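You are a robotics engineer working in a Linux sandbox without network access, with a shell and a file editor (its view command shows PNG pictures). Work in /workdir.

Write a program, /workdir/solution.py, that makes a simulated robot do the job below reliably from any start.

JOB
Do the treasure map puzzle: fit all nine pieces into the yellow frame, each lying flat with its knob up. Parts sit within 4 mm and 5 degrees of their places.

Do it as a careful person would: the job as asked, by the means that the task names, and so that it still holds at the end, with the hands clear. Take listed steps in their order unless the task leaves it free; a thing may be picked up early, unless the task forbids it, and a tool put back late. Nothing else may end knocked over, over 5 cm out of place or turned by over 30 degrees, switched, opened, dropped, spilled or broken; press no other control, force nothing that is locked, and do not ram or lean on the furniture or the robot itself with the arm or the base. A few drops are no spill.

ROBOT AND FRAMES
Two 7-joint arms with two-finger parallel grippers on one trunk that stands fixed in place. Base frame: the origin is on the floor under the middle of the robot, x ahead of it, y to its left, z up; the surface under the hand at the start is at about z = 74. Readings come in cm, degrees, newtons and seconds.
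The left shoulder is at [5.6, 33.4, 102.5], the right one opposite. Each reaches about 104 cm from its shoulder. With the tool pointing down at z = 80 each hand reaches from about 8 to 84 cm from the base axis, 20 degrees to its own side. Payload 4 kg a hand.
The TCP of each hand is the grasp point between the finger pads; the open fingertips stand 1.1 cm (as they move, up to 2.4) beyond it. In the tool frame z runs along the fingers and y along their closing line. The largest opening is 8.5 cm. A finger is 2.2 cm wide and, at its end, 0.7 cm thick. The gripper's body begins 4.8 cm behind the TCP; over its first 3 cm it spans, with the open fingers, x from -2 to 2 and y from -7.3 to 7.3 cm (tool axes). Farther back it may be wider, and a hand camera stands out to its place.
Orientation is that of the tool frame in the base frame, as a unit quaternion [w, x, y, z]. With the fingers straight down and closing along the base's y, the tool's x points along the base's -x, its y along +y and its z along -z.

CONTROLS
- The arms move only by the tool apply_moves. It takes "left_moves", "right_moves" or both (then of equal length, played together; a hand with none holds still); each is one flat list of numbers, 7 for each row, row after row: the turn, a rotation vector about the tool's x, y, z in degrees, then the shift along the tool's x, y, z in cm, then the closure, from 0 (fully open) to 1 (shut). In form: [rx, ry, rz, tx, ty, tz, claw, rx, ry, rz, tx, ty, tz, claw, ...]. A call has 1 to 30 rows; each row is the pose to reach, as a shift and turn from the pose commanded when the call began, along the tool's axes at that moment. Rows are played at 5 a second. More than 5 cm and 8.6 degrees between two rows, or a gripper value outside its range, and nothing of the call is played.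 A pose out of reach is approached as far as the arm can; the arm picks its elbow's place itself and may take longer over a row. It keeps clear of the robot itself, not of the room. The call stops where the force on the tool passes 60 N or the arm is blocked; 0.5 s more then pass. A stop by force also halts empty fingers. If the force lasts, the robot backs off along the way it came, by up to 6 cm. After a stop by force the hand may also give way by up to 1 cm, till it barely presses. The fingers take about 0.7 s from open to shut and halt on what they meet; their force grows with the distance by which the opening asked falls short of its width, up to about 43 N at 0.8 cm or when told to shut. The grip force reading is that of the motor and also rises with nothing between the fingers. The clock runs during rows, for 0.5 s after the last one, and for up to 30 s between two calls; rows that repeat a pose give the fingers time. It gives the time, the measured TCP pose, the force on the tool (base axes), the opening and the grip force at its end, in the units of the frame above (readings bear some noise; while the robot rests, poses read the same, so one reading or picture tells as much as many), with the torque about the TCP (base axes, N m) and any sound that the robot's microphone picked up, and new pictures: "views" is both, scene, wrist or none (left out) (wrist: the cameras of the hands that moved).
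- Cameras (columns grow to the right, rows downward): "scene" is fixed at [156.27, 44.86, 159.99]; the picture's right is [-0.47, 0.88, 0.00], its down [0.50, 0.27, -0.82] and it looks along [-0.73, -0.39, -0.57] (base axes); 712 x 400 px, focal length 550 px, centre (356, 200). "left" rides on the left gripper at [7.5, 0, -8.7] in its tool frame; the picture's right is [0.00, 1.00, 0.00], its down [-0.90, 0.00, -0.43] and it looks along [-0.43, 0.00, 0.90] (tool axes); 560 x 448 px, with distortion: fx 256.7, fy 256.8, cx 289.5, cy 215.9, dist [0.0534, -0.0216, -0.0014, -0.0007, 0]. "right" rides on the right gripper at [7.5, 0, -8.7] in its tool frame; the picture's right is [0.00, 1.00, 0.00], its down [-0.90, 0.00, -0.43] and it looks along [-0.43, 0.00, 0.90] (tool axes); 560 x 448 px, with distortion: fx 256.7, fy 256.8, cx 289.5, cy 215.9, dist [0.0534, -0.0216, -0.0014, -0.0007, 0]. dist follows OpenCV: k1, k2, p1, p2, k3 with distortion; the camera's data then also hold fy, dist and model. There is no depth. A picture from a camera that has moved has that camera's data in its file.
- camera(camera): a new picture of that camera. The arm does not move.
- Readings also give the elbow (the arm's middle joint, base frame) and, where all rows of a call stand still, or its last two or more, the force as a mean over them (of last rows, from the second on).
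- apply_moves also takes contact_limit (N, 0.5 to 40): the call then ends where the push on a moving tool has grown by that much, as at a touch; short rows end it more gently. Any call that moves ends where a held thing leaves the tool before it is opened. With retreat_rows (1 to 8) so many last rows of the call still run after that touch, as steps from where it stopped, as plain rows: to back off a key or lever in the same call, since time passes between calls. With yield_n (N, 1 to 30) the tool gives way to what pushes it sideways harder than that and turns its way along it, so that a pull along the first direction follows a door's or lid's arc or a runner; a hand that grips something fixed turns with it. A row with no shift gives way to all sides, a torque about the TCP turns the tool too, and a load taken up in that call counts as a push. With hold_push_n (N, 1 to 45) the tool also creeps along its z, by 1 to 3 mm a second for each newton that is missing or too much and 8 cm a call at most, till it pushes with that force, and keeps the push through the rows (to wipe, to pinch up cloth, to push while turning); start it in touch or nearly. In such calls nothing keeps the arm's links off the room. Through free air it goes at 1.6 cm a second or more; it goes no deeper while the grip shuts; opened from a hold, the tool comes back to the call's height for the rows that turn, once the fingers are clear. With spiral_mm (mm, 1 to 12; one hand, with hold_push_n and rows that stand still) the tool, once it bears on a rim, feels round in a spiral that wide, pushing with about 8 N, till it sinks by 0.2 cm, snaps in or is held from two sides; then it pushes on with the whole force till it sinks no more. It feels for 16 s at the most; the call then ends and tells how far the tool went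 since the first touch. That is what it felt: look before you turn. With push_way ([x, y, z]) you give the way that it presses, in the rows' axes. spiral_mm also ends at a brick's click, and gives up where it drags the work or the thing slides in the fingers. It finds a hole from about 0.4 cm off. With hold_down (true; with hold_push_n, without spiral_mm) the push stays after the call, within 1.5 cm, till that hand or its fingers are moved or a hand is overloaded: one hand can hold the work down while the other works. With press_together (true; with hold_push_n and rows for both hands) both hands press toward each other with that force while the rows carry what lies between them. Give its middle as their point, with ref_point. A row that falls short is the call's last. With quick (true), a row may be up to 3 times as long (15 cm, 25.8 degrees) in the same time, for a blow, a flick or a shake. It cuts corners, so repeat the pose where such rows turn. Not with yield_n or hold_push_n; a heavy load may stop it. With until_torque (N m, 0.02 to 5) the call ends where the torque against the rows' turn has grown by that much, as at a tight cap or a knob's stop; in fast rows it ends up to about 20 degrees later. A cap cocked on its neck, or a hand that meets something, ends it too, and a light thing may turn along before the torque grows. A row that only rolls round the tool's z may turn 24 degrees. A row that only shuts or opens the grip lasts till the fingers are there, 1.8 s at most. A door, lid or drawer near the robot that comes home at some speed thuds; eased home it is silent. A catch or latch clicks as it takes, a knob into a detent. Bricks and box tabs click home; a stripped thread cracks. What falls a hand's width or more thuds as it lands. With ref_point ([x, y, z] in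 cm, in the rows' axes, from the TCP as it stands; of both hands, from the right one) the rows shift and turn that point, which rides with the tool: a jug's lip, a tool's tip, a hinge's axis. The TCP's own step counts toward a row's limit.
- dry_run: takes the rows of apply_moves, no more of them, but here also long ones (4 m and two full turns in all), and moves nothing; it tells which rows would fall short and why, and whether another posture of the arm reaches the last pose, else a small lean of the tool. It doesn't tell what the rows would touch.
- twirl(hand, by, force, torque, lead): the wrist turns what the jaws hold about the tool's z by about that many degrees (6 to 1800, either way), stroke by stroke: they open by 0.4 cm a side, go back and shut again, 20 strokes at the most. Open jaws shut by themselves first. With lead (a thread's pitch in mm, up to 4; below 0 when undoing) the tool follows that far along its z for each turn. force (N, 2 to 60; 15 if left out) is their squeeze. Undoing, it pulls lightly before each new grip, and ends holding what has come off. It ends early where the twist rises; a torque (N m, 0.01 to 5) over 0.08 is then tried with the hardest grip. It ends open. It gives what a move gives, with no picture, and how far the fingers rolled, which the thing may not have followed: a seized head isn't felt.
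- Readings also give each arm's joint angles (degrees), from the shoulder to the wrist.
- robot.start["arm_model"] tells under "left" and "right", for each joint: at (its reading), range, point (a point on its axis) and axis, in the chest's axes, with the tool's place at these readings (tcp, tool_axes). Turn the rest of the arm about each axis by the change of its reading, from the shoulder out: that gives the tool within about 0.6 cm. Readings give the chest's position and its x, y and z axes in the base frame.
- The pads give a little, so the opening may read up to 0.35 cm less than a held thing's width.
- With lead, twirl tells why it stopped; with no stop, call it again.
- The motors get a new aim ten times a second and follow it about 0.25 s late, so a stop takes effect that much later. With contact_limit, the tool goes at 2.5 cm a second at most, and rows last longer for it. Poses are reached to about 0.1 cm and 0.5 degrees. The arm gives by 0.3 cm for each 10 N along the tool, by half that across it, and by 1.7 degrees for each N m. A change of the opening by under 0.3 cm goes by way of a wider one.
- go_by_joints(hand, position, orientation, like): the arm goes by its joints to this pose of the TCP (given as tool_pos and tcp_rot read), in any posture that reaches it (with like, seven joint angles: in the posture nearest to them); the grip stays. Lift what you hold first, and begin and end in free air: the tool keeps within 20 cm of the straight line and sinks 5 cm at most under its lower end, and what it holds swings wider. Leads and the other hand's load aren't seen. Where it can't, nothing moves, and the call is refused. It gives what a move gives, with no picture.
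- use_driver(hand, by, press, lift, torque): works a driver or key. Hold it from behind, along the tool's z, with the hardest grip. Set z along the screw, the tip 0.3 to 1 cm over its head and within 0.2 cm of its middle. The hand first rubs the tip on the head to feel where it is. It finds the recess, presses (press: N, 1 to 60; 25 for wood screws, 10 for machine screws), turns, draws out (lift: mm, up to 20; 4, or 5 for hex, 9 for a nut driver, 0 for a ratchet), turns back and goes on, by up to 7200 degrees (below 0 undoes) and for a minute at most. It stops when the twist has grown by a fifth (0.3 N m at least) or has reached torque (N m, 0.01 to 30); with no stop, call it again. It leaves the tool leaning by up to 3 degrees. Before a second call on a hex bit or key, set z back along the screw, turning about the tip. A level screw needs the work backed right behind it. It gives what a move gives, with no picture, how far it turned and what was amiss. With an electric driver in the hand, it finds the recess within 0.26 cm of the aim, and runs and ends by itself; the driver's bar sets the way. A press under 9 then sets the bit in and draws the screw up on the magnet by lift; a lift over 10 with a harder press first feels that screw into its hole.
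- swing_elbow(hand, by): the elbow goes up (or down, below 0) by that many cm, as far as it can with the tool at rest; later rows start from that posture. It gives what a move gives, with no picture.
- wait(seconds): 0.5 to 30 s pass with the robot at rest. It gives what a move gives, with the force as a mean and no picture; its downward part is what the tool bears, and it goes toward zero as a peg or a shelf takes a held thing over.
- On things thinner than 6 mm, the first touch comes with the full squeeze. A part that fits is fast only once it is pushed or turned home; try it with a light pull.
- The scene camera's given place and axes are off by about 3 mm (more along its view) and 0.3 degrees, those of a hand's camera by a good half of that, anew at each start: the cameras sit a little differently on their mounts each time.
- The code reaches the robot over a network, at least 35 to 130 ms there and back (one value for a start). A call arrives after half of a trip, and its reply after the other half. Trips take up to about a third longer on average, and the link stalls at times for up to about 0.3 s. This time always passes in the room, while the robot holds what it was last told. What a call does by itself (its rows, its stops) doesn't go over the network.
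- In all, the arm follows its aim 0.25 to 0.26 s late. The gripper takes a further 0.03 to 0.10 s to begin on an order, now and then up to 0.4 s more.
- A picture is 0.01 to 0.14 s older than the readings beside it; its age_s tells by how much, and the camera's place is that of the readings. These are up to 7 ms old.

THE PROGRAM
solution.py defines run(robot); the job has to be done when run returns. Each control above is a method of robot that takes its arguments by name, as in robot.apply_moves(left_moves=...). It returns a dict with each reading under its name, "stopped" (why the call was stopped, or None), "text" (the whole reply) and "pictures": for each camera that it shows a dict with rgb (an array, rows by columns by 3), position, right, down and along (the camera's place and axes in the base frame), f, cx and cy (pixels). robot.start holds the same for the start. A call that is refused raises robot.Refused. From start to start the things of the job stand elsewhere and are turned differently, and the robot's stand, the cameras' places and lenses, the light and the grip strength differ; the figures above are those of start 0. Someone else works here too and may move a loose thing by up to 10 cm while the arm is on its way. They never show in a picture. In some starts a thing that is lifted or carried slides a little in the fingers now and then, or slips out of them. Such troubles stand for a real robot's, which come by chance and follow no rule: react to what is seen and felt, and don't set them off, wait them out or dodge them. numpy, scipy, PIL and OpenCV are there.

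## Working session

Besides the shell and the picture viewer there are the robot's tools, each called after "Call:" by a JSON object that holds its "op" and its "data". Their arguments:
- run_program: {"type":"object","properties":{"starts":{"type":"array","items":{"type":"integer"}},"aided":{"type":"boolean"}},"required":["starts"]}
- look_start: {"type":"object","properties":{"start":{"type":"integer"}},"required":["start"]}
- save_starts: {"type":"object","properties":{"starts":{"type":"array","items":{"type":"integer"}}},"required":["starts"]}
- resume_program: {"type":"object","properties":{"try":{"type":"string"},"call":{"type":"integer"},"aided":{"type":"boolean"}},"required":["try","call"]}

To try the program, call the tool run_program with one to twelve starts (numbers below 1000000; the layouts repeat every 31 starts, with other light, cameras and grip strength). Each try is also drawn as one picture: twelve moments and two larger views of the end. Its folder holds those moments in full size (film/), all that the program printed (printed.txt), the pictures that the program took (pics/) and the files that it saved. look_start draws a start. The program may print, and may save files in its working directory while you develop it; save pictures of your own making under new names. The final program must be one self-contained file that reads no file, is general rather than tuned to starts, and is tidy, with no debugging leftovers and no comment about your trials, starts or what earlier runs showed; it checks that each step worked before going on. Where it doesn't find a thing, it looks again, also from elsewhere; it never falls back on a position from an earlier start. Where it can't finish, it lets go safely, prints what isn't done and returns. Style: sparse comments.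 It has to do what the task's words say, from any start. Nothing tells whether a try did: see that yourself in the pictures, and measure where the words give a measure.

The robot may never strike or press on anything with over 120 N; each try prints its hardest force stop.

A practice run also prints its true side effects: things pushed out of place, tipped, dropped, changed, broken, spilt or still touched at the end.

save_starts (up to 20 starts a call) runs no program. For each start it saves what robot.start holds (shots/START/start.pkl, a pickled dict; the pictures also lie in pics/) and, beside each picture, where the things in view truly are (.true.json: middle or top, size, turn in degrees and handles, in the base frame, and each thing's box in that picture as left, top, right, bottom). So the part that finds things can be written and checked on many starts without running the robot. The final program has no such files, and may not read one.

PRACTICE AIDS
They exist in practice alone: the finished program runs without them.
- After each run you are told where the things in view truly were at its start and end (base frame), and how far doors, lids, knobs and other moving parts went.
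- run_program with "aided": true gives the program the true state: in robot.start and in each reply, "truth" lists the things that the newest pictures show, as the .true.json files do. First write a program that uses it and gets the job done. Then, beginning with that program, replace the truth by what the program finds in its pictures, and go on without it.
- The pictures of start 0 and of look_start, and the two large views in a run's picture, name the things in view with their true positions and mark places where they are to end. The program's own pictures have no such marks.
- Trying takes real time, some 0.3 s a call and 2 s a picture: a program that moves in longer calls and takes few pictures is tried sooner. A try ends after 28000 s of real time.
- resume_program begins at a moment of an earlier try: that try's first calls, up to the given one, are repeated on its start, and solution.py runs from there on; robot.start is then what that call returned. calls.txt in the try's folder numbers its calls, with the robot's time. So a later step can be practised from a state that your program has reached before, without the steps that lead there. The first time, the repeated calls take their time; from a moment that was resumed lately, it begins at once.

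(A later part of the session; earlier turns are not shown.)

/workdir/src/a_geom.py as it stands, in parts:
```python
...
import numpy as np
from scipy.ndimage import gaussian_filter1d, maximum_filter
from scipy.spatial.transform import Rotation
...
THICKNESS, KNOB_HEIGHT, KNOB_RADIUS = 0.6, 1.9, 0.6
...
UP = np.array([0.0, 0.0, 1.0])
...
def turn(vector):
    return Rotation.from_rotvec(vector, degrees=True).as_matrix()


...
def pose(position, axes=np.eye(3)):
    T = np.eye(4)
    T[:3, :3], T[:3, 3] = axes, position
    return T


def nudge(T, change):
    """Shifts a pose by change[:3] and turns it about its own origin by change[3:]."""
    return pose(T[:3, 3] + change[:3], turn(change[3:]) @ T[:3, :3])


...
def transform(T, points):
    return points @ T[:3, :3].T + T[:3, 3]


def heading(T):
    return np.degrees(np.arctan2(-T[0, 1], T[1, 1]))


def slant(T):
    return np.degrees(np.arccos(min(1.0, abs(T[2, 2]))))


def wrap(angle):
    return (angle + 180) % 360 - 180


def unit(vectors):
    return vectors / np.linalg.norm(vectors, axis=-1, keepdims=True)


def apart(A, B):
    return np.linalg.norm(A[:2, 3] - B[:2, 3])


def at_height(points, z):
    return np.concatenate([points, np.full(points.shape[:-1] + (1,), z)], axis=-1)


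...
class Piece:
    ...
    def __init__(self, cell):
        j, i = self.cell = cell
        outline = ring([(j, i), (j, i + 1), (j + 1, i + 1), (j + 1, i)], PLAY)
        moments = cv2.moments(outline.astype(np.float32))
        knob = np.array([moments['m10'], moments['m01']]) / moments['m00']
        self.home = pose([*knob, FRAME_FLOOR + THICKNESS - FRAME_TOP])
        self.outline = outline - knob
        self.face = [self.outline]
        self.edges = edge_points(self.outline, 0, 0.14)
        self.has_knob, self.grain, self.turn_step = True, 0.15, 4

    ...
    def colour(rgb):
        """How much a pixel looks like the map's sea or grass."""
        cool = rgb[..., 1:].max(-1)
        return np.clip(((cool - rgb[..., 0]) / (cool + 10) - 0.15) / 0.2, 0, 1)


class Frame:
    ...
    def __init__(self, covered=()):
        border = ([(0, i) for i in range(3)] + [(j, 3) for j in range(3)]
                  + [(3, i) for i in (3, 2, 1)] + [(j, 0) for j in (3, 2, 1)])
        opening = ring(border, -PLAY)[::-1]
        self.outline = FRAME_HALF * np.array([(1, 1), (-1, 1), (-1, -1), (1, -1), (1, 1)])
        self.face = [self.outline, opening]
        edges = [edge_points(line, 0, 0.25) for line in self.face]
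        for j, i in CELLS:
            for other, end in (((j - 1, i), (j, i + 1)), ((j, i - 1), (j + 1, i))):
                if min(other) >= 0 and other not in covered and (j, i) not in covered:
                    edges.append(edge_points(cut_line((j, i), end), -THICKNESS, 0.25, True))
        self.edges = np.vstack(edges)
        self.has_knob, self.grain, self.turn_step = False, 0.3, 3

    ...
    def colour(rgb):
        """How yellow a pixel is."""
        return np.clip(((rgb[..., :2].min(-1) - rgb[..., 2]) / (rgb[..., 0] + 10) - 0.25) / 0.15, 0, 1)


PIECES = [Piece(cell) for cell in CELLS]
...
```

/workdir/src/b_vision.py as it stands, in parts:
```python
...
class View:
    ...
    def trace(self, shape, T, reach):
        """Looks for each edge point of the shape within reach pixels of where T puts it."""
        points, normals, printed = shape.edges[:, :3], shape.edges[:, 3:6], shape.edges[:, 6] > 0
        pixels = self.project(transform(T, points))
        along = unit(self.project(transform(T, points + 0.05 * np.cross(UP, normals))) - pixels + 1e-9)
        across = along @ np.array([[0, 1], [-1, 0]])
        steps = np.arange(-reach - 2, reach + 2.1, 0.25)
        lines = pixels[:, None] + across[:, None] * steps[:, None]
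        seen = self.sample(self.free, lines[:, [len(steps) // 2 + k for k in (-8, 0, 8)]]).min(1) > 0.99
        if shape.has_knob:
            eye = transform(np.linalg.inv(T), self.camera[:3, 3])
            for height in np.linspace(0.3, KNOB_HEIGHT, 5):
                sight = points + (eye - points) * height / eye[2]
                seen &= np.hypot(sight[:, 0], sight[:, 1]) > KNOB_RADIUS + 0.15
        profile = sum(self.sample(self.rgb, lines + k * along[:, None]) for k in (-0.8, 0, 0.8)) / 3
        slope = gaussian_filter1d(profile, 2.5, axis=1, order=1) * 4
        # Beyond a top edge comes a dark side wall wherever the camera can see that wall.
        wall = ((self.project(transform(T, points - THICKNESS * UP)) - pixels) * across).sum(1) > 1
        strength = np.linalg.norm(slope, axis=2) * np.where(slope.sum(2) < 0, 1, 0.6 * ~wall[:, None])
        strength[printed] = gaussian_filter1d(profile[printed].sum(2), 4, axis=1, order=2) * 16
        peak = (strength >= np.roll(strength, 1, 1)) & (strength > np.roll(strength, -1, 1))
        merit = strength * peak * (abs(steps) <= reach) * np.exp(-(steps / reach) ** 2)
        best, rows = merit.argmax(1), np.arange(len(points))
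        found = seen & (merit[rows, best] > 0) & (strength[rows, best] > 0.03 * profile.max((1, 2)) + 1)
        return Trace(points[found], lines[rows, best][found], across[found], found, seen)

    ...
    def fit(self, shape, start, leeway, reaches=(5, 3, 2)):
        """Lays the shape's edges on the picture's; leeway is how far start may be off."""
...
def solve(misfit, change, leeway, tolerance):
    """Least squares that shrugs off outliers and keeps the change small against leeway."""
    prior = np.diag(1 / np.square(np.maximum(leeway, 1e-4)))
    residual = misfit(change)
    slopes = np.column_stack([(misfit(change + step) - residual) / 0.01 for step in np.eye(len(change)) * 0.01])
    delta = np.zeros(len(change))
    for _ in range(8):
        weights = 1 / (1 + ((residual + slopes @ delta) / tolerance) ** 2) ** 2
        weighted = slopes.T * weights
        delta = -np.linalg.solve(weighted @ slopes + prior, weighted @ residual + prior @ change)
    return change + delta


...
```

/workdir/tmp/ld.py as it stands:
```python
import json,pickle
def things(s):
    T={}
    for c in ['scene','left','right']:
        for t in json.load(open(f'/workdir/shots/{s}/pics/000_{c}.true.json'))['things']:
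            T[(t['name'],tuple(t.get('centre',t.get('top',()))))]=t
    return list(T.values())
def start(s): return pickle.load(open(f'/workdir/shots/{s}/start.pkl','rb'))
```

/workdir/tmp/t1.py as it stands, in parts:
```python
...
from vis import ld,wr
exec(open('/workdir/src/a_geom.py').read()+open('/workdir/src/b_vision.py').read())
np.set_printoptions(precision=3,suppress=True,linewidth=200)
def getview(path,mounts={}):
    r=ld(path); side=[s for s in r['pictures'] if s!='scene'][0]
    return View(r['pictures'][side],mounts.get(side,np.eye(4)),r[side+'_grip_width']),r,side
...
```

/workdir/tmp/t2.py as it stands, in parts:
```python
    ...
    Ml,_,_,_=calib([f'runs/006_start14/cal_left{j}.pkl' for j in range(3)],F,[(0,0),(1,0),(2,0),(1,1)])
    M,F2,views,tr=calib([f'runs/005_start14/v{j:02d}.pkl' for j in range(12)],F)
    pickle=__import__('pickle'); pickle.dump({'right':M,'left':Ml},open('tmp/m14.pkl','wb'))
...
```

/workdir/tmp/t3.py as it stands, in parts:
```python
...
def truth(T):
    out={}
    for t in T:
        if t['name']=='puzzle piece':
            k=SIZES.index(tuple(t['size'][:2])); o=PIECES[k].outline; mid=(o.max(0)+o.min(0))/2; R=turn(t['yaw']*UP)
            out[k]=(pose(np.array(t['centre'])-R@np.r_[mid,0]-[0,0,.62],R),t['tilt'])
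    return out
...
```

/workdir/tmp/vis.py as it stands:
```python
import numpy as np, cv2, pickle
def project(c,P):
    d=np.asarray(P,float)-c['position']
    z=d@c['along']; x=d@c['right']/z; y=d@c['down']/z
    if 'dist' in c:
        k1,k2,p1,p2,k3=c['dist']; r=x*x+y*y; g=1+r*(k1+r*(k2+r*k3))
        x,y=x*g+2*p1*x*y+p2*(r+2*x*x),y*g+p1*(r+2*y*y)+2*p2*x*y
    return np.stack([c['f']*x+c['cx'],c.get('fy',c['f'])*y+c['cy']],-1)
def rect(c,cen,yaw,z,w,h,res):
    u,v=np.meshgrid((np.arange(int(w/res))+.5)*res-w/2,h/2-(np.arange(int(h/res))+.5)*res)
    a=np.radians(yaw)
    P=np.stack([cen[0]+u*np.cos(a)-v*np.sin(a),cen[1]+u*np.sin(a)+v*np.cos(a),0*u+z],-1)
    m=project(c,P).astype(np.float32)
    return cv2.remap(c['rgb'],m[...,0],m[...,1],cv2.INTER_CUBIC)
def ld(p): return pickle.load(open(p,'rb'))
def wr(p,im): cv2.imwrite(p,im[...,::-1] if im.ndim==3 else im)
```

```bash
cd /workdir && cat > tmp/t6.py <<'EOF'
from t3 import *
from ld import things,start
def ori(yaw,tilt): return turn(yaw*UP)@turn([0,tilt,0])@np.diag([-1.,1,-1])
def grasp(spin,tilt):
    R=ori(spin,tilt); t=np.radians(tilt); d=(.95-1.1*np.sin(t))/np.cos(t)
    return pose(1.2*UP+R[:,2]*(d-2.4),R)
par=np.array(list(product(range(0,360,5),(0,5,10,15,20,25,30))))
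GR=np.array([grasp(*p) for p in par])
def strain(T,side):
    sh=np.array([6,33*side,102.5]); p=T[:,:3,3]-sh
    st=np.linalg.norm(p-30.95*T[:,:3,2],axis=1)
    tw=wrap(np.degrees(np.arctan2(-T[:,0,1],T[:,1,1])-np.arctan2(p[:,1],p[:,0]))-180)
    return st,tw
names=set()
for s in range(31):
    T=things(s); fr=[t for t in T if t['name']=='puzzle frame'][0]
    F=pose([*fr['centre'][:2],75.4],turn(fr['yaw']*UP)); out=[]
    for k,(P,_) in sorted(truth(T).items()):
        best=None
        for side in (1,-1):
            c=((par[:,1]-20)/10)**2
            for X in (P,F@PIECES[k].home):
                st,tw=strain(X@GR,side); c=c+np.where((st>70.5)|(abs(tw)>140),1e3,((st-55)/14)**4+(tw/110)**4)
            if best is None or c.min()<best[0]: best=(c.min(),side,par[c.argmin(),1])
        out.append('  --' if best[0]>999 else ' %s%2d'%('L' if best[1]>0 else 'R',best[2]))
    pts=np.array([P[:2,3] for P,_ in truth(T).values()]+[(F@p.home)[:2,3] for p in PIECES])
    ob=[(t['name'][:7],round(float(np.linalg.norm(pts-t['centre'][:2],axis=1).min()),1)) for t in T if t['name'] in('tumbler','sponge')]
    names|={t['name'] for t in T}
    rel=pts[:-9]-F[:2,3]
    print(s,F[:2,3],fr['yaw'],''.join(out),ob,rel.min(0).round(),rel.max(0).round())
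print(names)
EOF
python3 tmp/t6.py
```

```text
0 [66.3 -5.9] 7.0  R20  -- R20 R20 R20 L20 R20 L20 L20 [] [ -5. -44.] [ 7. 40.]
1 [65.3  0.6] 2.0  L20 L20 L20 R20 R20 L20 R20 L20 L20 [] [ -9. -44.] [ 6. 39.]
2 [ 65.9 -16.4] -177.0  R20 R20 R20 R20 R20 L20 R20 L25 R20 [] [ -6. -38.] [ 6. 41.]
3 [71.5 -8.9] 1.0  R20  -- R25 R20 R20 L25 R20 L20 L25 [] [ -7. -39.] [ 6. 45.]
4 [ 57.4 -22. ] -90.0  R20 L20 R20 R20 R20 R20 R20 R20 R20 [('sponge', 18.2)] [ -8. -39.] [ 4. 40.]
5 [66.  -3.9] 173.0  R20 L20 L20 R20 R20 L20 R20 L20 L20 [] [ -5. -46.] [ 8. 40.]
6 [ 61.4 -10.2] -84.0  R20 L20 R20 R20 R20 L20 R20 L20 R20 [('sponge', 15.0)] [ -5. -42.] [ 8. 40.]
7 [ 68.1 -13.5] -96.0  R20 L20 R20 R20 R20 L30 R20 L25 R25 [] [ -7. -41.] [ 7. 43.]
8 [ 60.9 -18.2] -98.0  R20 L20 L20 R20 R20 R25 R20 L25 R20 [] [ -5. -40.] [ 7. 40.]
9 [67.4 -7. ] -90.0  R20 L20 L20 R20 R20  -- R20 L20 L25 [('sponge', 17.0)] [ -5. -38.] [ 7. 48.]
10 [ 62.2 -18.3] -1.0  R20 R20 R20 R20 R20 R20 R20 L20 R20 [('sponge', 16.9), ('tumbler', 17.2)] [ -5. -40.] [ 4. 41.]
11 [62.7 -0.8] -80.0  R20 L20 L20 R20 R20 L20 R20 L20 L20 [] [ -8. -44.] [ 4. 40.]
12 [63.3 -6.3] -87.0  R20 L20 L20 R20 R20 L20 R20 L20 L25 [('sponge', 15.1), ('tumbler', 16.1)] [ -5. -40.] [ 7. 41.]
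13 [ 69.  -23.6] -89.0  R20 R20 R20 R20 R20 R25 R20 R25 R20 [] [ -9. -40.] [ 6. 45.]
14 [ 54.7 -13.5] -89.0  R20 L20 R20 R20 R20 L20 R20 L20 R20 [('sponge', 13.6), ('tumbler', 16.7)] [ -4. -38.] [ 9. 41.]
15 [ 61.8 -15.5] -85.0  R20 L20 R20 R20 R20 R25 R20 L25 R20 [('sponge', 14.5)] [ -6. -44.] [ 7. 39.]
16 [ 60.  -16.9] -95.0  R20 L20 R20 R20 R20 R25 R20 L20 R20 [('sponge', 14.7)] [ -2. -42.] [ 9. 41.]
17 [56.1 -9. ] -99.0  R20 L20 R20 R20 R20 L20 R20 L20 R20 [('tumbler', 16.7), ('sponge', 15.6)] [ -7. -42.] [ 6. 39.]
18 [ 62.  -22.2] -89.0  R20 L20 R20 R20 R20 R25 R20 R20 R20 [('sponge', 15.4), ('tumbler', 17.5)] [ -5. -40.] [ 5. 49.]
19 [ 64.6 -15.4] -95.0  R20 L20 R20 R20 R20 R25 R20 L25  -- [] [ -3. -38.] [ 9. 40.]
20 [68.8 -5.9] -94.0  R20 L20 R20 R20 R20 L25 R20 L25 R25 [] [-14. -42.] [ 3. 42.]
21 [ 57.4 -16.3] -99.0  R20 R20 R20 R20 R20 L20 R20 L20 R20 [('sponge', 14.5), ('tumbler', 16.2)] [ -5. -41.] [ 6. 42.]
22 [59.8 -0.5] -95.0  R20 L20 L20 R20 R20 L20 R20 L20 L20 [('sponge', 14.8)] [ -4. -40.] [ 8. 40.]
23 [ 66.9 -15.2] -81.0  R20 L25 R20 R20 R20 R30 R20 L25 R20 [] [ -5. -39.] [10. 41.]
24 [ 67.5 -18.9] -89.0  R20 R25 R20 R20 R20 L30 R20 L25 R25 [('sponge', 14.1)] [ -9. -39.] [ 6. 46.]
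25 [69.  -9.4] -96.0  R20 L20 R20 R20 R20 L25 R20 L25 R25 [] [ -8. -40.] [ 3. 51.]
26 [ 71.2 -11.5] -95.0  R20 L25 R20 R20 R20  -- R20 L25 R25 [] [ -7. -41.] [ 6. 42.]
27 [ 60.5 -13.4] -90.0  R20 L20 R20 R20 R20 L25 R20 L25 R20 [('sponge', 13.8), ('tumbler', 16.1)] [ -3. -38.] [10. 44.]
28 [61.7 -3. ] -81.0  R20 L20 L20 L20 R20 L20 R20 L20 L20 [] [ -6. -41.] [ 9. 42.]
29 [ 58.9 -16.2] -91.0  R20 L20 R20 R20 R20 R20 R20 L20 R20 [] [ -8. -41.] [ 5. 43.]
30 [60.2 -6.5] -100.0  R20 L20 L20 R20 R20 L20 R20 L20 L20 [('tumbler', 18.3)] [ -6. -41.] [ 7. 40.]
{'sponge', 'spare puzzle tray', 'tumbler', 'clear game tray', 'puzzle frame', 'puzzle tray', 'puzzle piece'}
```

```bash
cd /workdir && df -h /workdir | tail -1 && ls runs/006_start14/pics | head -8 && cat runs/006_start14/pics/$(ls runs/006_start14/pics | grep json | sed -n 5p) | head -c 900; echo; python3 tmp/t3.py 2>&1 | cut -c1-220
```

```text
/dev/vda        252G  1.6G   80G   2% /
000_left.json
000_left.png
000_right.json
000_right.png
000_scene.json
000_scene.png
006_right.json
006_right.png
{"position": [54.8, -8.44, 96.11], "right": [0.8644, -0.5028, -0.0029], "down": [-0.4837, -0.833, 0.2687], "along": [-0.1375, -0.2309, -0.9632], "f": 256.7, "cx": 289.5, "cy": 215.9, "fy": 256.8, "dist": [0.0534, -0.0216, -0.0014, -0.0007, 0], "model": "radial", "age_s": 0.045}
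pre 4 1.0s 0.04s [(4, 0.88, 0.73), (6, 0.68, 0.46), (7, 0.61, 0.41), (4, 0.6, 0.49), (6, 0.59, 0.42), (2, 0.58, 0.49)]  0.18  0.04  0.40 y -0.3 s 0.4
pre 0 0.9s 0.03s [(0, 0.93, 0.7), (6, 0.68, 0.44), (8, 0.67, 0.49), (6, 0.67, 0.48), (4, 0.63, 0.34), (2, 0.61, 0.42)]  0.04  0.10  0.22 y -0.1 s 0.0
pre 3 0.9s 0.04s [(3, 0.82, 0.83), (5, 0.71, 0.53), (5, 0.65, 0.43), (3, 0.63, 0.32), (1, 0.62, 0.37), (1, 0.54, 0.52)] -0.01 -0.01  0.08 y  0.0 s 0.1
pre 6 0.9s 0.03s [(6, 1.09, 0.83), (8, 0.85, 0.61), (2, 0.81, 0.5), (8, 0.72, 0.49), (0, 0.72, 0.44), (0, 0.72, 0.44)] -0.00  0.01  0.06 y -0.3 s 0.1
pre 1 0.9s 0.03s [(1, 0.86, 0.86), (3, 0.66, 0.38), (5, 0.58, 0.38), (5, 0.57, 0.33), (7, 0.56, 0.37), (7, 0.53, 0.32)] -0.15 -0.02  0.26 y -0.4 s 0.2
pre 2 0.9s 0.03s [(2, 0.92, 0.89), (6, 0.79, 0.51), (0, 0.61, 0.48), (8, 0.57, 0.34), (4, 0.56, 0.33), (2, 0.56, 0.35)] -0.12 -0.01  0.02 y  0.1 s 0.2
pre 5 0.9s 0.03s [(5, 0.85, 0.86), (3, 0.61, 0.52), (6, 0.6, 0.44), (3, 0.6, 0.55), (2, 0.6, 0.47), (5, 0.58, 0.52)] -0.05 -0.04  0.24 y -0.2 s 0.2
pre 8 0.9s 0.03s [(8, 0.81, 0.83), (0, 0.62, 0.6), (1, 0.57, 0.29), (6, 0.55, 0.52), (6, 0.53, 0.65), (0, 0.53, 0.48)] -0.20 -0.06  0.17 y -0.1 s 0.2
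pre 7 0.9s 0.03s [(7, 0.83, 0.87), (7, 0.71, 0.68), (6, 0.52, 0.5), (1, 0.51, 0.37), (1, 0.49, 0.31), (8, 0.48, 0.45)] -0.21 -0.03  0.26 y -0.0 s 0.0
1lift 4 tilt 1 q 0.52 seen 0.65  0.01 -0.02  0.01 y -1.6 s 0.1 | q 0.63  0.10 -0.04  0.22 y -0.6 s 3.7 | frame q 0.00 seen 0.00 [ 54.7  -13.48] -89.15
1lift 0 tilt 0 q 0.56 seen 0.68 -0.08 -0.11  0.01 y -0.3 s 0.2 | q 0.60 -0.05  0.05  0.24 y -0.7 s 2.8 | frame q 0.00 seen 0.00 [ 54.7  -13.48] -89.15
1lift 3 tilt 0 q 0.72 seen 0.59 -0.08 -0.01 -0.01 y  0.1 s 0.1 | q 0.74 -0.09 -0.01 -0.06 y  0.1 s 2.0 | frame q 0.73 seen 0.39 [ 54.642 -13.383] -88.84
1lift 6 tilt 1 q 0.82 seen 0.64 -0.02 -0.05  0.00 y  0.2 s 0.3 | q 0.85 -0.02 -0.04  0.01 y  0.2 s 1.0 | frame q 0.72 seen 0.29 [ 54.65  -13.413] -89.19
1lift 1 tilt 0 q 0.48 seen 0.67 -0.04 -0.06  0.01 y -0.2 s 0.1 | q 0.57 -0.05 -0.10  0.06 y -1.0 s 3.0 | frame q 0.82 seen 0.21 [ 54.486 -13.633] -88.91
1lift 2 tilt 0 q 0.87 seen 0.57 -0.18 -0.00 -0.01 y  0.1 s 0.1 | q 0.87 -0.18  0.00 -0.01 y  0.1 s 0.7 | frame q 0.79 seen 0.12 [ 54.592 -13.686] -88.92
1lift 5 tilt 0 q 0.56 seen 0.51 -0.08 -0.05  0.02 y  1.6 s 0.1 | q 0.73 -0.13 -0.03  0.10 y -0.2 s 2.2 | frame q 0.00 seen 0.00 [ 54.7  -13.48] -89.15
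1lift 8 tilt 1 q 0.72 seen 0.64 -0.16 -0.02  0.02 y -0.2 s 0.0 | q 0.72 -0.16 -0.01  0.06 y -0.3 s 1.4 | frame q 0.00 seen 0.00 [ 54.7  -13.48] -89.15
1lift 7 tilt 0 q 0.68 seen 0.56 -0.09 -0.08  0.01 y  0.2 s 0.1 | q 0.83 -0.12 -0.07  0.26 y  0.3 s 0.8 | frame q 0.00 seen 0.00 [ 54.7  -13.48] -89.15
2hover 4 tilt 1 q 0.45 seen 0.65  0.00  0.07  0.02 y -1.5 s 0.1 | q 0.63  0.08  0.06  0.23 y  1.0 s 3.6 | frame q 0.62 seen 0.68 [ 54.669 -13.487] -89.25
2hover 0 tilt 0 q 0.63 seen 0.69 -0.02  0.03 -0.03 y -0.9 s 0.2 | q 0.66 -0.02  0.03 -0.05 y -0.7 s 1.3 | frame q 0.62 seen 0.48 [ 54.69  -13.499] -89.34
2hover 3 tilt 0 q 0.68 seen 0.59 -0.09 -0.01  0.02 y  0.4 s 0.0 | q 0.74 -0.13  0.02 -0.19 y -0.1 s 0.6 | frame q 0.78 seen 0.43 [ 54.65  -13.527] -89.05
2hover 6 tilt 0 q 0.70 seen 0.64 -0.10  0.11 -0.05 y  0.3 s 0.1 | q 0.71 -0.10  0.12 -0.11 y -0.1 s 0.9 | frame q 0.65 seen 0.43 [ 54.667 -13.568] -89.17
2hover 1 tilt 0 q 0.73 seen 0.63 -0.16 -0.00  0.01 y  0.1 s 0.0 | q 0.75 -0.15  0.00  0.06 y  0.1 s 0.5 | frame q 0.52 seen 0.62 [ 54.576 -13.516] -89.29
2hover 2 tilt 0 q 0.87 seen 0.56 -0.05  0.01 -0.01 y -0.0 s 0.1 | q 0.90 -0.05  0.01  0.03 y  0.1 s 2.4 | frame q 0.79 seen 0.34 [ 54.565 -13.531] -88.93
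2hover 5 tilt 0 q 0.73 seen 0.54 -0.15  0.11  0.03 y -0.4 s 0.1 | q 0.77 -0.15  0.11  0.05 y -0.8 s 1.8 | frame q 0.70 seen 0.41 [ 54.54  -13.531] -89.20
2hover 8 tilt 0 q 0.65 seen 0.64 -0.16  0.00 -0.02 y  0.1 s 0.1 | q 0.78 -0.18  0.02 -0.13 y -0.1 s 5.0 | frame q 0.59 seen 0.41 [ 54.523 -13.456] -88.98
2hover 7 tilt 0 q 0.72 seen 0.56 -0.15 -0.02 -0.02 y -1.1 s 0.0 | q 0.82 -0.15 -0.01 -0.14 y -1.1 s 1.2 | frame q 0.65 seen 0.53 [ 54.49  -13.492] -89.18
3seat 4 tilt 0 q 0.62 seen 0.65  0.05 -0.01  0.02 y  0.3 s 0.1 | q 0.70  0.10  0.01  0.22 y  1.1 s 3.2 | frame q 0.57 seen 0.63 [ 54.684 -13.471] -89.25
3seat 0 tilt 0 q 0.57 seen 0.70 -0.05  0.05 -0.00 y -0.2 s 0.1 | q 0.59 -0.06  0.05  0.01 y -0.7 s 2.0 | frame q 0.63 seen 0.45 [ 54.689 -13.514] -89.31
3seat 3 tilt 0 q 0.69 seen 0.59 -0.08  0.02 -0.02 y  0.3 s 0.0 | q 0.75 -0.11  0.03 -0.14 y  0.0 s 1.4 | frame q 0.75 seen 0.41 [ 54.663 -13.554] -89.07
3seat 6 tilt 0 q 0.74 seen 0.64 -0.13  0.11 -0.02 y  0.3 s 0.1 | q 0.71 -0.13  0.12 -0.09 y -0.0 s 1.3 | frame q 0.65 seen 0.41 [ 54.679 -13.568] -89.15
3seat 1 tilt 0 q 0.77 seen 0.63 -0.17  0.03  0.01 y -0.0 s 0.2 | q 0.79 -0.14  0.03  0.06 y  0.0 s 1.1 | frame q 0.43 seen 0.56 [ 54.607 -13.49 ] -89.69
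3seat 2 tilt 4 q 0.76 seen 0.57 -0.09 -0.05  0.01 y -0.2 s 0.1 | q 0.80 -0.09 -0.05  0.03 y -0.2 s 3.5 | frame q 0.74 seen 0.33 [ 54.535 -13.504] -88.92
3seat 5 tilt 0 q 0.78 seen 0.55 -0.12  0.03  0.04 y -0.2 s 0.0 | q 0.80 -0.12  0.02  0.09 y -0.2 s 0.3 | frame q 0.69 seen 0.40 [ 54.545 -13.532] -89.26
3seat 8 tilt 0 q 0.63 seen 0.64 -0.18  0.02 -0.02 y -0.1 s 0.1 | q 0.76 -0.20  0.04 -0.13 y -0.4 s 5.4 | frame q 0.66 seen 0.39 [ 54.531 -13.458] -88.89
3seat 7 tilt 1 q 0.80 seen 0.56 -0.14 -0.10  0.02 y -0.5 s 0.1 | q 0.87 -0.14 -0.09  0.07 y -0.5 s 3.5 | frame q 0.63 seen 0.52 [ 54.525 -13.472] -89.14
4after 4 tilt 0 q 0.65 seen 0.85 -0.05 -0.01  0.00 y -0.3 s 0.1 | q 0.74  0.01  0.01  0.16 y  1.1 s 3.6 | frame q 0.81 seen 0.76 [ 54.71  -13.514] -89.22
4after 0 tilt 0 q 0.71 seen 0.84 -0.04  0.10 -0.04 y -0.0 s 0.2 | q 0.77 -0.03  0.11  0.10 y  0.6 s 4.0 | frame q 0.71 seen 0.65 [ 54.677 -13.533] -89.02
4after 3 tilt 0 q 0.86 seen 0.69 -0.03  0.05 -0.01 y -0.7 s 0.1 | q 0.87 -0.03  0.05 -0.05 y -0.8 s 1.4 | frame q 0.81 seen 0.53 [ 54.651 -13.547] -89.03
4after 6 tilt 0 q 0.84 seen 0.86 -0.10  0.08 -0.02 y  0.1 s 0.2 | q 0.85 -0.10  0.09 -0.03 y  0.2 s 0.4 | frame q 0.69 seen 0.61 [ 54.67  -13.539] -89.19
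4after 1 tilt 0 q 0.84 seen 0.80 -0.18  0.02  0.00 y  0.3 s 0.2 | q 0.85 -0.17  0.02  0.05 y  0.3 s 1.1 | frame q 0.70 seen 0.75 [ 54.535 -13.517] -89.16
4after 2 tilt 0 q 0.80 seen 0.74 -0.11 -0.03 -0.04 y -0.3 s 0.1 | q 0.85 -0.11 -0.03 -0.19 y -0.1 s 1.6 | frame q 0.84 seen 0.32 [ 54.543 -13.518] -89.14
4after 5 tilt 0 q 0.85 seen 0.79 -0.13  0.03 -0.00 y -0.2 s 0.1 | q 0.85 -0.13  0.03  0.00 y -0.2 s 0.6 | frame q 0.75 seen 0.44 [ 54.518 -13.524] -89.14
4after 8 tilt 0 q 0.79 seen 0.69 -0.20  0.04 -0.01 y -0.3 s 0.0 | q 0.89 -0.21  0.01 -0.20 y -0.3 s 3.7 | frame q 0.68 seen 0.47 [ 54.527 -13.471] -88.94
4after 7 tilt 0 q 0.84 seen 0.80 -0.16 -0.02  0.01 y -0.0 s 0.0 | q 0.85 -0.16 -0.02  0.01 y  0.0 s 1.3 | frame q 0.64 seen 0.53 [ 54.496 -13.453] -89.13
```

```bash
cd /workdir && cp src/b_vision.py tmp/b_vision_v1.py && python3 - <<'EOF'
s=open('src/b_vision.py').read()
s=s.replace("""        strength = np.linalg.norm(slope, axis=2) * np.where(slope.sum(2) < 0, 1, 0.6 * ~wall[:, None])
""","""        strength = np.linalg.norm(slope, axis=2) * np.where(slope.sum(2) < 0, 1, 0.6 * ~wall[:, None])
        if shape.has_knob:
            warming = slope @ np.array(WARM)
            strength = W1 * strength + np.maximum(warming, 0)
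""")
s=s.replace("weights = 1 / (1 +","weights = W2 / (1 +")
s="WARM=[1,-.5,-.5];W1=.3;W2=.1\n"+s
open('src/b_vision.py','w').write(s)
EOF
cat > tmp/t7.py <<'EOF'
import t1
from t3 import *
order=[4,0,3,6,1,2,5,8,7]
D=[]
for st in ('0pre','1lift','2hover','4after'):
    for n,k in enumerate(order):
        v,r,side=getview(f'runs/006_start14/p{n}_{st}.pkl',M); G,tl=truth(r['truth'])[k]
        if side=='left': G[0,3]-=.15
        D.append((st,v,k,G))
for WARM,W1 in (([0,0,0],1),([1,-.5,-.5],.6),([1,-.5,-.5],.3),([1,-.5,-.5],.15),([1,-.5,-.5],.05),([1,-.7,-.3],.15),([1,-.3,-.7],.15)):
    t1.WARM=WARM; t1.W1=W1
    for grp in (('0pre',),('1lift','2hover'),('4after',)):
        E=[]
        for st,v,k,G in D:
            if st not in grp: continue
            a=v.fit(PIECES[k],G,np.array([.3,.3,.05,.5,.5,3])); b=v.fit(PIECES[k],G,np.array([.3,.3,.5,10,10,3]))
            E.append([np.linalg.norm(a.pose[:2,3]-G[:2,3]),wrap(heading(a.pose)-heading(G)),a.quality,b.pose[2,3]-G[2,3],slant(b.pose),b.quality-a.quality])
        E=np.array(E); print(WARM,W1,grp[0],'xy %.3f yaw %.2f max %.2f q %.2f min %.2f | z %.2f sd %.2f slant %.1f max %.1f dq %.2f max %.2f'%(np.sqrt((E[:,0]**2).mean()),np.sqrt((E[:,1]**2).mean()),abs(E[:,1]).max(),E[:,2].mean(),E[:,2].min(),E[:,3].mean(),E[:,3].std(),E[:,4].mean(),E[:,4].max(),E[:,5].mean(),E[:,5].max()))
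EOF
python3 tmp/t7.py
```

```text
[0, 0, 0] 1 0pre xy 0.052 yaw 0.17 max 0.40 q 0.72 min 0.60 | z 0.12 sd 0.08 slant 1.5 max 3.1 dq 0.10 max 0.18
[0, 0, 0] 1 1lift xy 0.080 yaw 0.47 max 1.31 q 0.67 min 0.42 | z 0.03 sd 0.10 slant 1.5 max 3.9 dq 0.06 max 0.18
[0, 0, 0] 1 4after xy 0.066 yaw 0.32 max 0.65 q 0.79 min 0.65 | z -0.01 sd 0.06 slant 1.3 max 3.0 dq 0.03 max 0.09
[1, -0.5, -0.5] 0.6 0pre xy 0.052 yaw 0.21 max 0.37 q 0.77 min 0.63 | z 0.11 sd 0.08 slant 1.6 max 3.0 dq 0.10 max 0.17
[1, -0.5, -0.5] 0.6 1lift xy 0.079 yaw 0.42 max 1.27 q 0.74 min 0.47 | z 0.03 sd 0.09 slant 1.6 max 3.9 dq 0.07 max 0.17
[1, -0.5, -0.5] 0.6 4after xy 0.066 yaw 0.28 max 0.63 q 0.82 min 0.70 | z -0.00 sd 0.05 slant 0.9 max 2.3 dq 0.02 max 0.07
[1, -0.5, -0.5] 0.3 0pre xy 0.053 yaw 0.20 max 0.34 q 0.77 min 0.62 | z 0.10 sd 0.08 slant 1.6 max 2.9 dq 0.09 max 0.17
[1, -0.5, -0.5] 0.3 1lift xy 0.078 yaw 0.41 max 1.20 q 0.76 min 0.53 | z 0.03 sd 0.08 slant 1.5 max 3.6 dq 0.06 max 0.15
[1, -0.5, -0.5] 0.3 4after xy 0.065 yaw 0.32 max 0.66 q 0.83 min 0.74 | z 0.01 sd 0.04 slant 0.9 max 2.1 dq 0.02 max 0.06
[1, -0.5, -0.5] 0.15 0pre xy 0.054 yaw 0.20 max 0.33 q 0.77 min 0.60 | z 0.10 sd 0.08 slant 1.3 max 2.8 dq 0.08 max 0.15
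[1, -0.5, -0.5] 0.15 1lift xy 0.081 yaw 0.45 max 1.15 q 0.75 min 0.51 | z 0.03 sd 0.07 slant 1.4 max 3.4 dq 0.06 max 0.14
[1, -0.5, -0.5] 0.15 4after xy 0.067 yaw 0.33 max 0.69 q 0.80 min 0.66 | z 0.02 sd 0.04 slant 0.8 max 1.9 dq 0.02 max 0.05
[1, -0.5, -0.5] 0.05 0pre xy 0.058 yaw 0.20 max 0.41 q 0.69 min 0.50 | z 0.09 sd 0.07 slant 1.1 max 2.5 dq 0.05 max 0.09
[1, -0.5, -0.5] 0.05 1lift xy 0.081 yaw 0.34 max 0.99 q 0.70 min 0.39 | z 0.03 sd 0.07 slant 1.1 max 1.9 dq 0.05 max 0.16
[1, -0.5, -0.5] 0.05 4after xy 0.073 yaw 0.34 max 0.60 q 0.70 min 0.55 | z 0.03 sd 0.04 slant 0.8 max 1.4 dq 0.02 max 0.05
[1, -0.7, -0.3] 0.15 0pre xy 0.053 yaw 0.20 max 0.35 q 0.77 min 0.61 | z 0.11 sd 0.08 slant 1.4 max 2.8 dq 0.08 max 0.15
[1, -0.7, -0.3] 0.15 1lift xy 0.082 yaw 0.43 max 1.14 q 0.75 min 0.51 | z 0.04 sd 0.08 slant 1.5 max 3.5 dq 0.06 max 0.15
[1, -0.7, -0.3] 0.15 4after xy 0.065 yaw 0.31 max 0.63 q 0.79 min 0.67 | z 0.01 sd 0.04 slant 0.8 max 1.9 dq 0.02 max 0.06
[1, -0.3, -0.7] 0.15 0pre xy 0.055 yaw 0.20 max 0.29 q 0.77 min 0.60 | z 0.09 sd 0.08 slant 1.3 max 2.6 dq 0.08 max 0.14
[1, -0.3, -0.7] 0.15 1lift xy 0.081 yaw 0.43 max 1.06 q 0.76 min 0.55 | z 0.03 sd 0.07 slant 1.4 max 3.4 dq 0.05 max 0.14
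[1, -0.3, -0.7] 0.15 4after xy 0.068 yaw 0.35 max 0.71 q 0.80 min 0.67 | z 0.03 sd 0.04 slant 0.8 max 1.8 dq 0.01 max 0.04
```

```bash
cd /workdir && cat > src/b_vision.py <<'EOF'


Trace = namedtuple('Trace', 'points pixels across found seen')
Match = namedtuple('Match', 'shape pose quality')
CAMERA_IN_TOOL = pose([7.5, 0, -8.7], turn([0, -25.5, 0]) @ turn([0, 0, 90]))


def fingertip(opening):
    """How far the fingertips stand beyond the TCP."""
    return np.sqrt(5.7 ** 2 - (opening / 2 - 0.55) ** 2) - 3.3


def solve(misfit, change, leeway, tolerance):
    """Least squares on pixel misfits that shrugs off outliers and keeps the change near its leeway."""
    prior = np.diag(10 / np.square(np.maximum(leeway, 1e-4)))
    residual = misfit(change)
    slopes = np.column_stack([(misfit(change + step) - residual) / 0.01 for step in np.eye(len(change)) * 0.01])
    delta = np.zeros(len(change))
    for _ in range(8):
        weighted = slopes.T / (1 + ((residual + slopes @ delta) / tolerance) ** 2) ** 2
        delta = -np.linalg.solve(weighted @ slopes + prior, weighted @ residual + prior @ change)
    return change + delta


def stamp_radius(shape):
    return int(np.linalg.norm(shape.outline, axis=1).max() / shape.grain) + 2


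@lru_cache(maxsize=None)
def stamp(shape, yaw):
    """A shape turned by yaw, as edge directions and face, for matching against a flattened picture."""
    middle, axes = stamp_radius(shape), turn(yaw * UP)[:2, :2]
    image = np.zeros((2 * middle + 1, 2 * middle + 1, 3), np.float32)
    edges = shape.edges[shape.edges[:, 6] == 0]
    columns, rows = np.round(edges[:, :2] @ axes.T / shape.grain + middle).astype(int).T
    nx, ny = axes @ edges[:, 3:5].T
    np.add.at(image, (rows, columns), np.column_stack([nx * nx - ny * ny, 2 * nx * ny, 0 * nx]) / len(edges))
    face = np.zeros(image.shape[:2], np.float32)
    cv2.fillPoly(face, [np.round(line @ axes.T / shape.grain + middle).astype(np.int32) for line in shape.face], 1)
    image[..., 2] = 0.3 * face / face.sum()
    return image


class View:
    """A picture with its camera; mount is the camera's true pose in its stated one."""

    def __init__(self, picture, mount=np.eye(4), opening=None):
        self.rgb = picture['rgb'].astype(np.float32)
        axes = np.column_stack([picture['right'], picture['down'], picture['along']])
        self.stated = pose(picture['position'], axes)
        self.camera = self.stated @ mount
        self.focal = np.array([picture['f'], picture.get('fy', picture['f'])])
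        self.centre = np.array([picture['cx'], picture['cy']])
        self.distortion = picture.get('dist', np.zeros(5))
        self.free = np.zeros(self.rgb.shape[:2], np.float32)
        self.free[4:-4, 4:-4] = 1
        if opening is not None:
            self.hide_gripper(opening)

    def hide(self, points):
        """Leaves out the part of the picture that these points span."""
        cv2.fillConvexPoly(self.free, cv2.convexHull(self.project(points).astype(np.int32)), 0)

    def hide_gripper(self, opening):
        tool = self.camera @ np.linalg.inv(CAMERA_IN_TOOL)
        inner, tip = opening / 2 - 0.08, fingertip(opening)
        slices = [(1.1, inner, inner + 0.8, tip + 0.05), (1.1, inner, inner + 1.5, tip - 2.0),
                  (1.2, inner, inner + 1.7, tip - 3.7), (1.4, inner - 0.2, inner + 3.8, tip - 4.4),
                  (1.5, inner / 2, 5.3 + inner / 2, -4.6), (2.4, 0, 7.3, -4.8), (3.7, 0, 7.3, -7.5)]
        for side, pair in product((-1, 1), zip(slices, slices[1:])):
            corners = [(sign * x, side * y, z) for x, *ys, z in pair for y in ys for sign in (-1, 1)]
            self.hide(transform(tool, np.array(corners)))

    def project(self, points, camera=None):
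        camera = self.camera if camera is None else camera
        local = (points - camera[:3, 3]) @ camera[:3, :3]
        depth = np.maximum(local[..., 2], 0.01)
        x, y = np.clip(local[..., 0] / depth, -1.8, 1.8), np.clip(local[..., 1] / depth, -1.5, 1.5)
        k1, k2, p1, p2, k3 = self.distortion
        r = np.minimum(x * x + y * y, 2.5)
        gain = 1 + r * (k1 + r * (k2 + r * k3))
        bent = np.stack([x * gain + 2 * p1 * x * y + p2 * (r + 2 * x * x),
                         y * gain + p1 * (r + 2 * y * y) + 2 * p2 * x * y], axis=-1)
        return bent * self.focal + self.centre

    @staticmethod
    def sample(image, pixels):
        return cv2.remap(image, pixels.astype(np.float32), None, cv2.INTER_LINEAR)

    def flatten(self, plane, radius, grain):
        """The picture as it lies in a square of the plane, and where that is in plain view."""
        ticks = np.arange(-round(radius / grain), round(radius / grain) + 1) * grain
        pixels = self.project(transform(plane, at_height(np.dstack(np.meshgrid(ticks, ticks)), 0)))
        return self.sample(cv2.GaussianBlur(self.rgb, (0, 0), 0.8), pixels), self.sample(self.free, pixels) > 0.99

    def scan(self, shapes, plane, radius, count=2):
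        """Rough poses of the shapes lying in the plane within radius of its origin, best first."""
        grain = shapes[0].grain
        rgb, free = self.flatten(plane, radius + max(map(stamp_radius, shapes)) * grain, grain)
        shade = np.log(rgb + 20)
        gx, gy = cv2.Sobel(shade, -1, 1, 0), cv2.Sobel(shade, -1, 0, 1)
        edge = np.dstack([(gx * gx - gy * gy).sum(2), (2 * gx * gy).sum(2)])
        edge /= np.linalg.norm(edge, axis=2, keepdims=True) + 0.4
        field = np.dstack([edge, shapes[0].colour(rgb)]) * cv2.erode(free.astype(np.float32), None)[..., None]
        hits = []
        for shape in shapes:
            yaws = np.arange(0, 360, shape.turn_step)
            scores = np.array([cv2.matchTemplate(field, stamp(shape, yaw), cv2.TM_CCORR) for yaw in yaws])
            for _ in range(count):
                k, row, column = np.unravel_index(scores.argmax(), scores.shape)
                xy = (np.array([column, row]) - scores.shape[1] // 2) * grain
                hits.append(Match(shape, plane @ pose([*xy, 0], turn(yaws[k] * UP)), scores[k, row, column]))
                scores[abs(wrap(yaws - yaws[k])) < 25, max(0, row - 8):row + 9, max(0, column - 8):column + 9] = -1
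        return sorted(hits, key=lambda hit: -hit.quality)

    def trace(self, shape, T, reach):
        """Looks for each edge point of the shape within reach pixels of where T puts it."""
        points, normals, printed = shape.edges[:, :3], shape.edges[:, 3:6], shape.edges[:, 6] > 0
        pixels = self.project(transform(T, points))
        along = unit(self.project(transform(T, points + 0.05 * np.cross(UP, normals))) - pixels + 1e-9)
        across = along @ np.array([[0, 1], [-1, 0]])
        steps = np.arange(-reach - 2, reach + 2.1, 0.25)
        lines = pixels[:, None] + across[:, None] * steps[:, None]
        seen = self.sample(self.free, lines[:, [len(steps) // 2 + k for k in (-8, 0, 8)]]).min(1) > 0.99
        profile = sum(self.sample(self.rgb, lines + k * along[:, None]) for k in (-0.8, 0, 0.8)) / 3
        slope = gaussian_filter1d(profile, 2.5, axis=1, order=1) * 4
        # Beyond a top edge comes a darker, wood-coloured wall wherever the camera can see that wall.
        wall = ((self.project(transform(T, points - THICKNESS * UP)) - pixels) * across).sum(1) > 1
        strength = np.linalg.norm(slope, axis=2) * np.where(slope.sum(2) < 0, 1, 0.6 * ~wall[:, None])
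        strength[printed] = gaussian_filter1d(profile[printed].sum(2), 4, axis=1, order=2) * 16
        if isinstance(shape, Piece):
            strength = 0.3 * strength + np.maximum(slope @ [1, -0.5, -0.5], 0)
            eye = transform(np.linalg.inv(T), self.camera[:3, 3])
            for height in np.linspace(0.3, KNOB_HEIGHT, 5):
                sight = points + (eye - points) * height / eye[2]
                seen &= np.hypot(sight[:, 0], sight[:, 1]) > KNOB_RADIUS + 0.15
        peak = (strength >= np.roll(strength, 1, 1)) & (strength > np.roll(strength, -1, 1))
        merit = strength * peak * (abs(steps) <= reach) * np.exp(-(steps / reach) ** 2)
        best, rows = merit.argmax(1), np.arange(len(points))
        found = seen & (merit[rows, best] > 0) & (strength[rows, best] > 0.025 * profile.max((1, 2)) + 1)
        return Trace(points[found], lines[rows, best][found], across[found], found, seen)

    def misfit(self, trace, T, camera=None):
        return ((self.project(transform(T, trace.points), camera) - trace.pixels) * trace.across).sum(1)

    def fit(self, shape, start, leeway, reaches=(5, 3, 2)):
        """Lays the shape's edges on the picture's. leeway tells how far start may be off: sideways,
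        in height, in slant and in yaw. The quality is the share of the edges in view that agree."""
        def misfit(change):
            # The last unknown is how far blur and bevels draw all edges in, in pixels.
            return self.misfit(trace, nudge(start, change[:6])) - change[6] * (trace.points[:, 2] == 0)

        change, leeway = np.zeros(7), np.append(np.repeat(leeway, (2, 1, 2, 1)), 0.4)
        for reach in reaches:
            trace = self.trace(shape, nudge(start, change[:6]), reach)
            change = solve(misfit, change, leeway, reach / 4)
        agreement = np.zeros(len(shape.edges))
        agreement[trace.found] = np.exp(-0.5 * (misfit(change) / 0.6) ** 2)
        shares = [agreement @ facing / max(trace.seen @ facing, 15) for facing in shape.edges[:, 3:5].T ** 2]
        return Match(shape, nudge(start, change[:6]), min(shares))

    def coloured(self, shape, T):
        """The share of the shape's face that has its colours."""
        rgb, free = self.flatten(T, stamp_radius(shape) * shape.grain, shape.grain)
        face = (stamp(shape, 0)[..., 2] > 0) & free
        return shape.colour(rgb[face]).sum() / max(face.sum(), 100)


def calibrate(views, shape, frame):
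    """The camera's mount and the frame's pose that best explain several views of the frame."""
    def misfit(change):
        mount, T = nudge(np.eye(4), change[:6]), nudge(frame, change[6:])
        return np.concatenate([view.misfit(trace, T, view.stated @ mount) for view, trace in zip(views, traces)])

    change, leeway = np.zeros(12), np.array([0.3, 0.3, 0.6, 0.3, 0.3, 0.3, 1, 1, 0, 0, 0, 3])
    for reach in (9, 6, 3, 2, 2):
        traces = [view.trace(shape, nudge(frame, change[6:]), reach) for view in views]
        change = solve(misfit, change, leeway, reach / 4)
        mount = nudge(np.eye(4), change[:6])
        for view in views:
            view.camera = view.stated @ mount
    return mount, nudge(frame, change[6:])
EOF
python3 - <<'EOF'
s=open('/workdir/src/a_geom.py').read()
s=s.replace("self.has_knob, self.grain, self.turn_step = True, 0.15, 4","self.grain, self.turn_step = 0.15, 4").replace("self.has_knob, self.grain, self.turn_step = False, 0.3, 3","self.grain, self.turn_step = 0.3, 3").replace("gaussian_filter1d, maximum_filter","gaussian_filter1d")
open('/workdir/src/a_geom.py','w').write(s)
EOF
cat > tmp/t7.py <<'EOF'
import t1
from t3 import *
order=[4,0,3,6,1,2,5,8,7]
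D=[]
for st in ('0pre','1lift','2hover','4after'):
    for n,k in enumerate(order):
        v,r,side=getview(f'runs/006_start14/p{n}_{st}.pkl',M); G,tl=truth(r['truth'])[k]
        if side=='left': G[0,3]-=.15
        D.append((st,v,k,G))
for grp in (('0pre',),('1lift','2hover'),('4after',)):
    E=[]
    for st,v,k,G in D:
        if st not in grp: continue
        a=v.fit(PIECES[k],G,(.3,.05,.5,3)); b=v.fit(PIECES[k],G,(.3,.5,10,3))
        E.append([np.linalg.norm(a.pose[:2,3]-G[:2,3]),wrap(heading(a.pose)-heading(G)),a.quality,b.pose[2,3]-G[2,3],slant(b.pose),b.quality-a.quality,v.coloured(PIECES[k],a.pose)])
    E=np.array(E); print(grp[0],'xy %.3f yaw %.2f max %.2f q %.2f min %.2f | z %.2f sd %.2f slant %.1f max %.1f dq %.2f max %.2f'%(np.sqrt((E[:,0]**2).mean()),np.sqrt((E[:,1]**2).mean()),abs(E[:,1]).max(),E[:,2].mean(),E[:,2].min(),E[:,3].mean(),E[:,3].std(),E[:,4].mean(),E[:,4].max(),E[:,5].mean(),E[:,5].max()),E[:,6])
for st,v,k,G in D[:9]:
    hits=v.scan(PIECES,pose([*(G[:2,3]+[.3,-.2]),75.4]),1.2)
    print(k,[(PIECES.index(h.shape),round(float(h.quality),2),round(float(v.fit(h.shape,h.pose,(.3,.5,.3,4)).quality),2)) for h in hits[:7]])
for j in range(12,22):
    v,r,side=getview(f'runs/005_start14/v{j:02d}.pkl',M); c=v.camera; d=c[:3,2]-.2*c[:3,1]; p=c[:3,3]+d*(75.4-c[2,3])/d[2]
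    t0=time.time(); hits=v.scan(PIECES,pose(p),20); t=time.time()-t0
    TT=truth(r['truth']); out=[]
    for h in hits[:12]:
        m=v.fit(h.shape,h.pose,(.3,.5,.3,4)); k=PIECES.index(h.shape); ok=k in TT and apart(TT[k][0],m.pose)<1 and abs(wrap(heading(TT[k][0])-heading(m.pose)))<8
        out.append('%s%d %.2f %.2f'%('*' if ok else '',k,h.quality,m.quality))
    print(j,side,c[:3,3].round(),'%.1fs'%t,' | '.join(out))
EOF
python3 tmp/t7.py
```

```text
0pre xy 0.054 yaw 0.20 max 0.33 q 0.75 min 0.54 | z 0.10 sd 0.07 slant 1.5 max 2.8 dq 0.10 max 0.17 [0.537 0.615 0.571 0.731 0.51  0.786 0.485 0.712 0.5  ]
1lift xy 0.079 yaw 0.40 max 1.15 q 0.74 min 0.50 | z 0.04 sd 0.08 slant 1.5 max 3.4 dq 0.05 max 0.21 [0.247 0.526 0.508 0.661 0.374 0.711 0.571 0.668 0.609 0.237 0.462 0.499 0.48  0.403 0.741 0.637 0.549 0.465]
4after xy 0.065 yaw 0.31 max 0.66 q 0.80 min 0.69 | z 0.02 sd 0.04 slant 0.8 max 2.0 dq 0.02 max 0.08 [0.505 0.436 0.557 0.456 0.508 0.846 0.554 0.645 0.434]
4 [(4, 0.88, 0.67), (6, 0.68, 0.3), (7, 0.61, 0.31), (4, 0.6, 0.34), (6, 0.59, 0.36), (2, 0.58, 0.32), (7, 0.57, 0.29)]
0 [(0, 0.93, 0.74), (6, 0.68, 0.38), (8, 0.67, 0.23), (6, 0.67, 0.31), (4, 0.63, 0.34), (2, 0.61, 0.41), (0, 0.6, 0.3)]
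3 [(3, 0.82, 0.84), (5, 0.71, 0.44), (5, 0.65, 0.19), (3, 0.63, 0.22), (1, 0.62, 0.29), (1, 0.54, 0.31), (2, 0.53, 0.42)]
6 [(6, 1.09, 0.88), (8, 0.85, 0.44), (2, 0.81, 0.42), (8, 0.72, 0.32), (0, 0.72, 0.31), (0, 0.72, 0.23), (6, 0.72, 0.4)]
1 [(1, 0.86, 0.81), (3, 0.66, 0.3), (5, 0.58, 0.22), (5, 0.57, 0.27), (7, 0.56, 0.2), (7, 0.53, 0.19), (3, 0.51, 0.17)]
2 [(2, 0.92, 0.9), (6, 0.79, 0.19), (0, 0.61, 0.17), (8, 0.57, 0.31), (4, 0.56, 0.16), (2, 0.56, 0.28), (8, 0.55, 0.31)]
5 [(5, 0.85, 0.85), (3, 0.61, 0.39), (6, 0.6, 0.24), (3, 0.6, 0.4), (2, 0.6, 0.42), (5, 0.58, 0.42), (8, 0.57, 0.27)]
8 [(8, 0.81, 0.87), (0, 0.62, 0.4), (1, 0.57, 0.18), (6, 0.55, 0.29), (6, 0.53, 0.34), (0, 0.53, 0.27), (8, 0.51, 0.48)]
7 [(7, 0.83, 0.87), (7, 0.71, 0.57), (6, 0.52, 0.36), (1, 0.51, 0.35), (1, 0.49, 0.22), (8, 0.48, 0.03), (0, 0.47, 0.25)]
12 right [ 62. -33.  91.] 11.7s *6 1.09 0.81 | 8 0.88 0.49 | 2 0.87 0.39 | 0 0.79 0.26 | 8 0.76 0.28 | 6 0.70 0.36 | 0 0.70 0.23 | 4 0.63 0.20 | 5 0.62 0.17 | 7 0.61 0.29 | 3 0.60 0.32 | 3 0.60 0.25
13 right [ 52. -36.  91.] 11.7s *0 1.09 0.77 | *3 1.02 0.67 | 5 0.86 0.26 | 8 0.80 0.39 | 5 0.76 0.18 | 3 0.75 0.23 | 0 0.74 0.22 | 6 0.73 0.33 | 6 0.73 0.31 | 2 0.69 0.28 | 1 0.68 0.28 | 2 0.67 0.25
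14 right [ 53. -44.  91.] 11.6s *0 1.07 0.66 | *3 0.95 0.82 | *4 0.94 0.63 | 8 0.77 0.45 | 5 0.77 0.37 | *6 0.75 0.78 | 6 0.74 0.22 | 5 0.73 0.24 | 0 0.69 0.18 | 1 0.68 0.28 | 2 0.67 0.24 | 4 0.66 0.35
15 right [ 52. -52.  91.] 11.1s *0 1.04 0.75 | *4 0.91 0.78 | 8 0.76 0.45 | 0 0.71 0.23 | 6 0.68 0.37 | 6 0.65 0.27 | 4 0.65 0.32 | 2 0.65 0.23 | 1 0.61 0.34 | 8 0.61 0.17 | 7 0.60 0.09 | 2 0.60 0.25
16 right [ 51. -51.  91.] 11.3s *4 0.97 0.70 | *0 0.78 0.82 | 6 0.70 0.29 | 8 0.66 0.41 | 4 0.61 0.31 | 2 0.61 0.27 | 0 0.59 0.25 | 6 0.58 0.31 | 7 0.56 0.21 | 2 0.56 0.37 | 7 0.56 0.27 | 8 0.52 0.19
17 right [ 52. -43.  91.] 11.0s *0 1.12 0.76 | *3 1.02 0.77 | *4 0.99 0.67 | 5 0.87 0.34 | 8 0.83 0.42 | 5 0.77 0.18 | 6 0.76 0.42 | 0 0.74 0.18 | 3 0.74 0.23 | 6 0.72 0.30 | 1 0.71 0.24 | 2 0.70 0.30
18 right [ 52. -36.  91.] 11.5s *3 1.01 0.65 | *0 0.90 0.77 | 5 0.85 0.25 | 5 0.76 0.17 | 1 0.71 0.28 | 8 0.71 0.38 | 3 0.69 0.21 | 6 0.69 0.11 | 2 0.66 0.37 | 2 0.65 0.31 | 0 0.64 0.24 | 7 0.63 0.20
19 right [ 61. -33.  91.] 11.4s *6 1.11 0.85 | 8 0.87 0.48 | 2 0.87 0.40 | 0 0.77 0.22 | 8 0.76 0.29 | 0 0.73 0.28 | 6 0.72 0.37 | 4 0.63 0.20 | 5 0.62 0.13 | 7 0.62 0.34 | 3 0.61 0.33 | 1 0.61 0.21
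20 left [52.  7. 92.] 11.5s *2 1.16 0.90 | *8 1.11 0.86 | 6 0.95 0.43 | 6 0.76 0.30 | 8 0.74 0.30 | 0 0.74 0.25 | 0 0.73 0.15 | 5 0.73 0.26 | 2 0.72 0.23 | 5 0.71 0.25 | 3 0.69 0.25 | 4 0.69 0.19
21 left [53. 18. 92.] 11.3s *2 1.12 0.89 | *8 1.11 0.78 | 6 0.92 0.35 | 0 0.78 0.21 | 6 0.75 0.44 | 8 0.72 0.29 | 0 0.70 0.26 | 5 0.68 0.29 | 2 0.68 0.24 | 5 0.68 0.19 | 3 0.65 0.20 | 4 0.62 0.24
```

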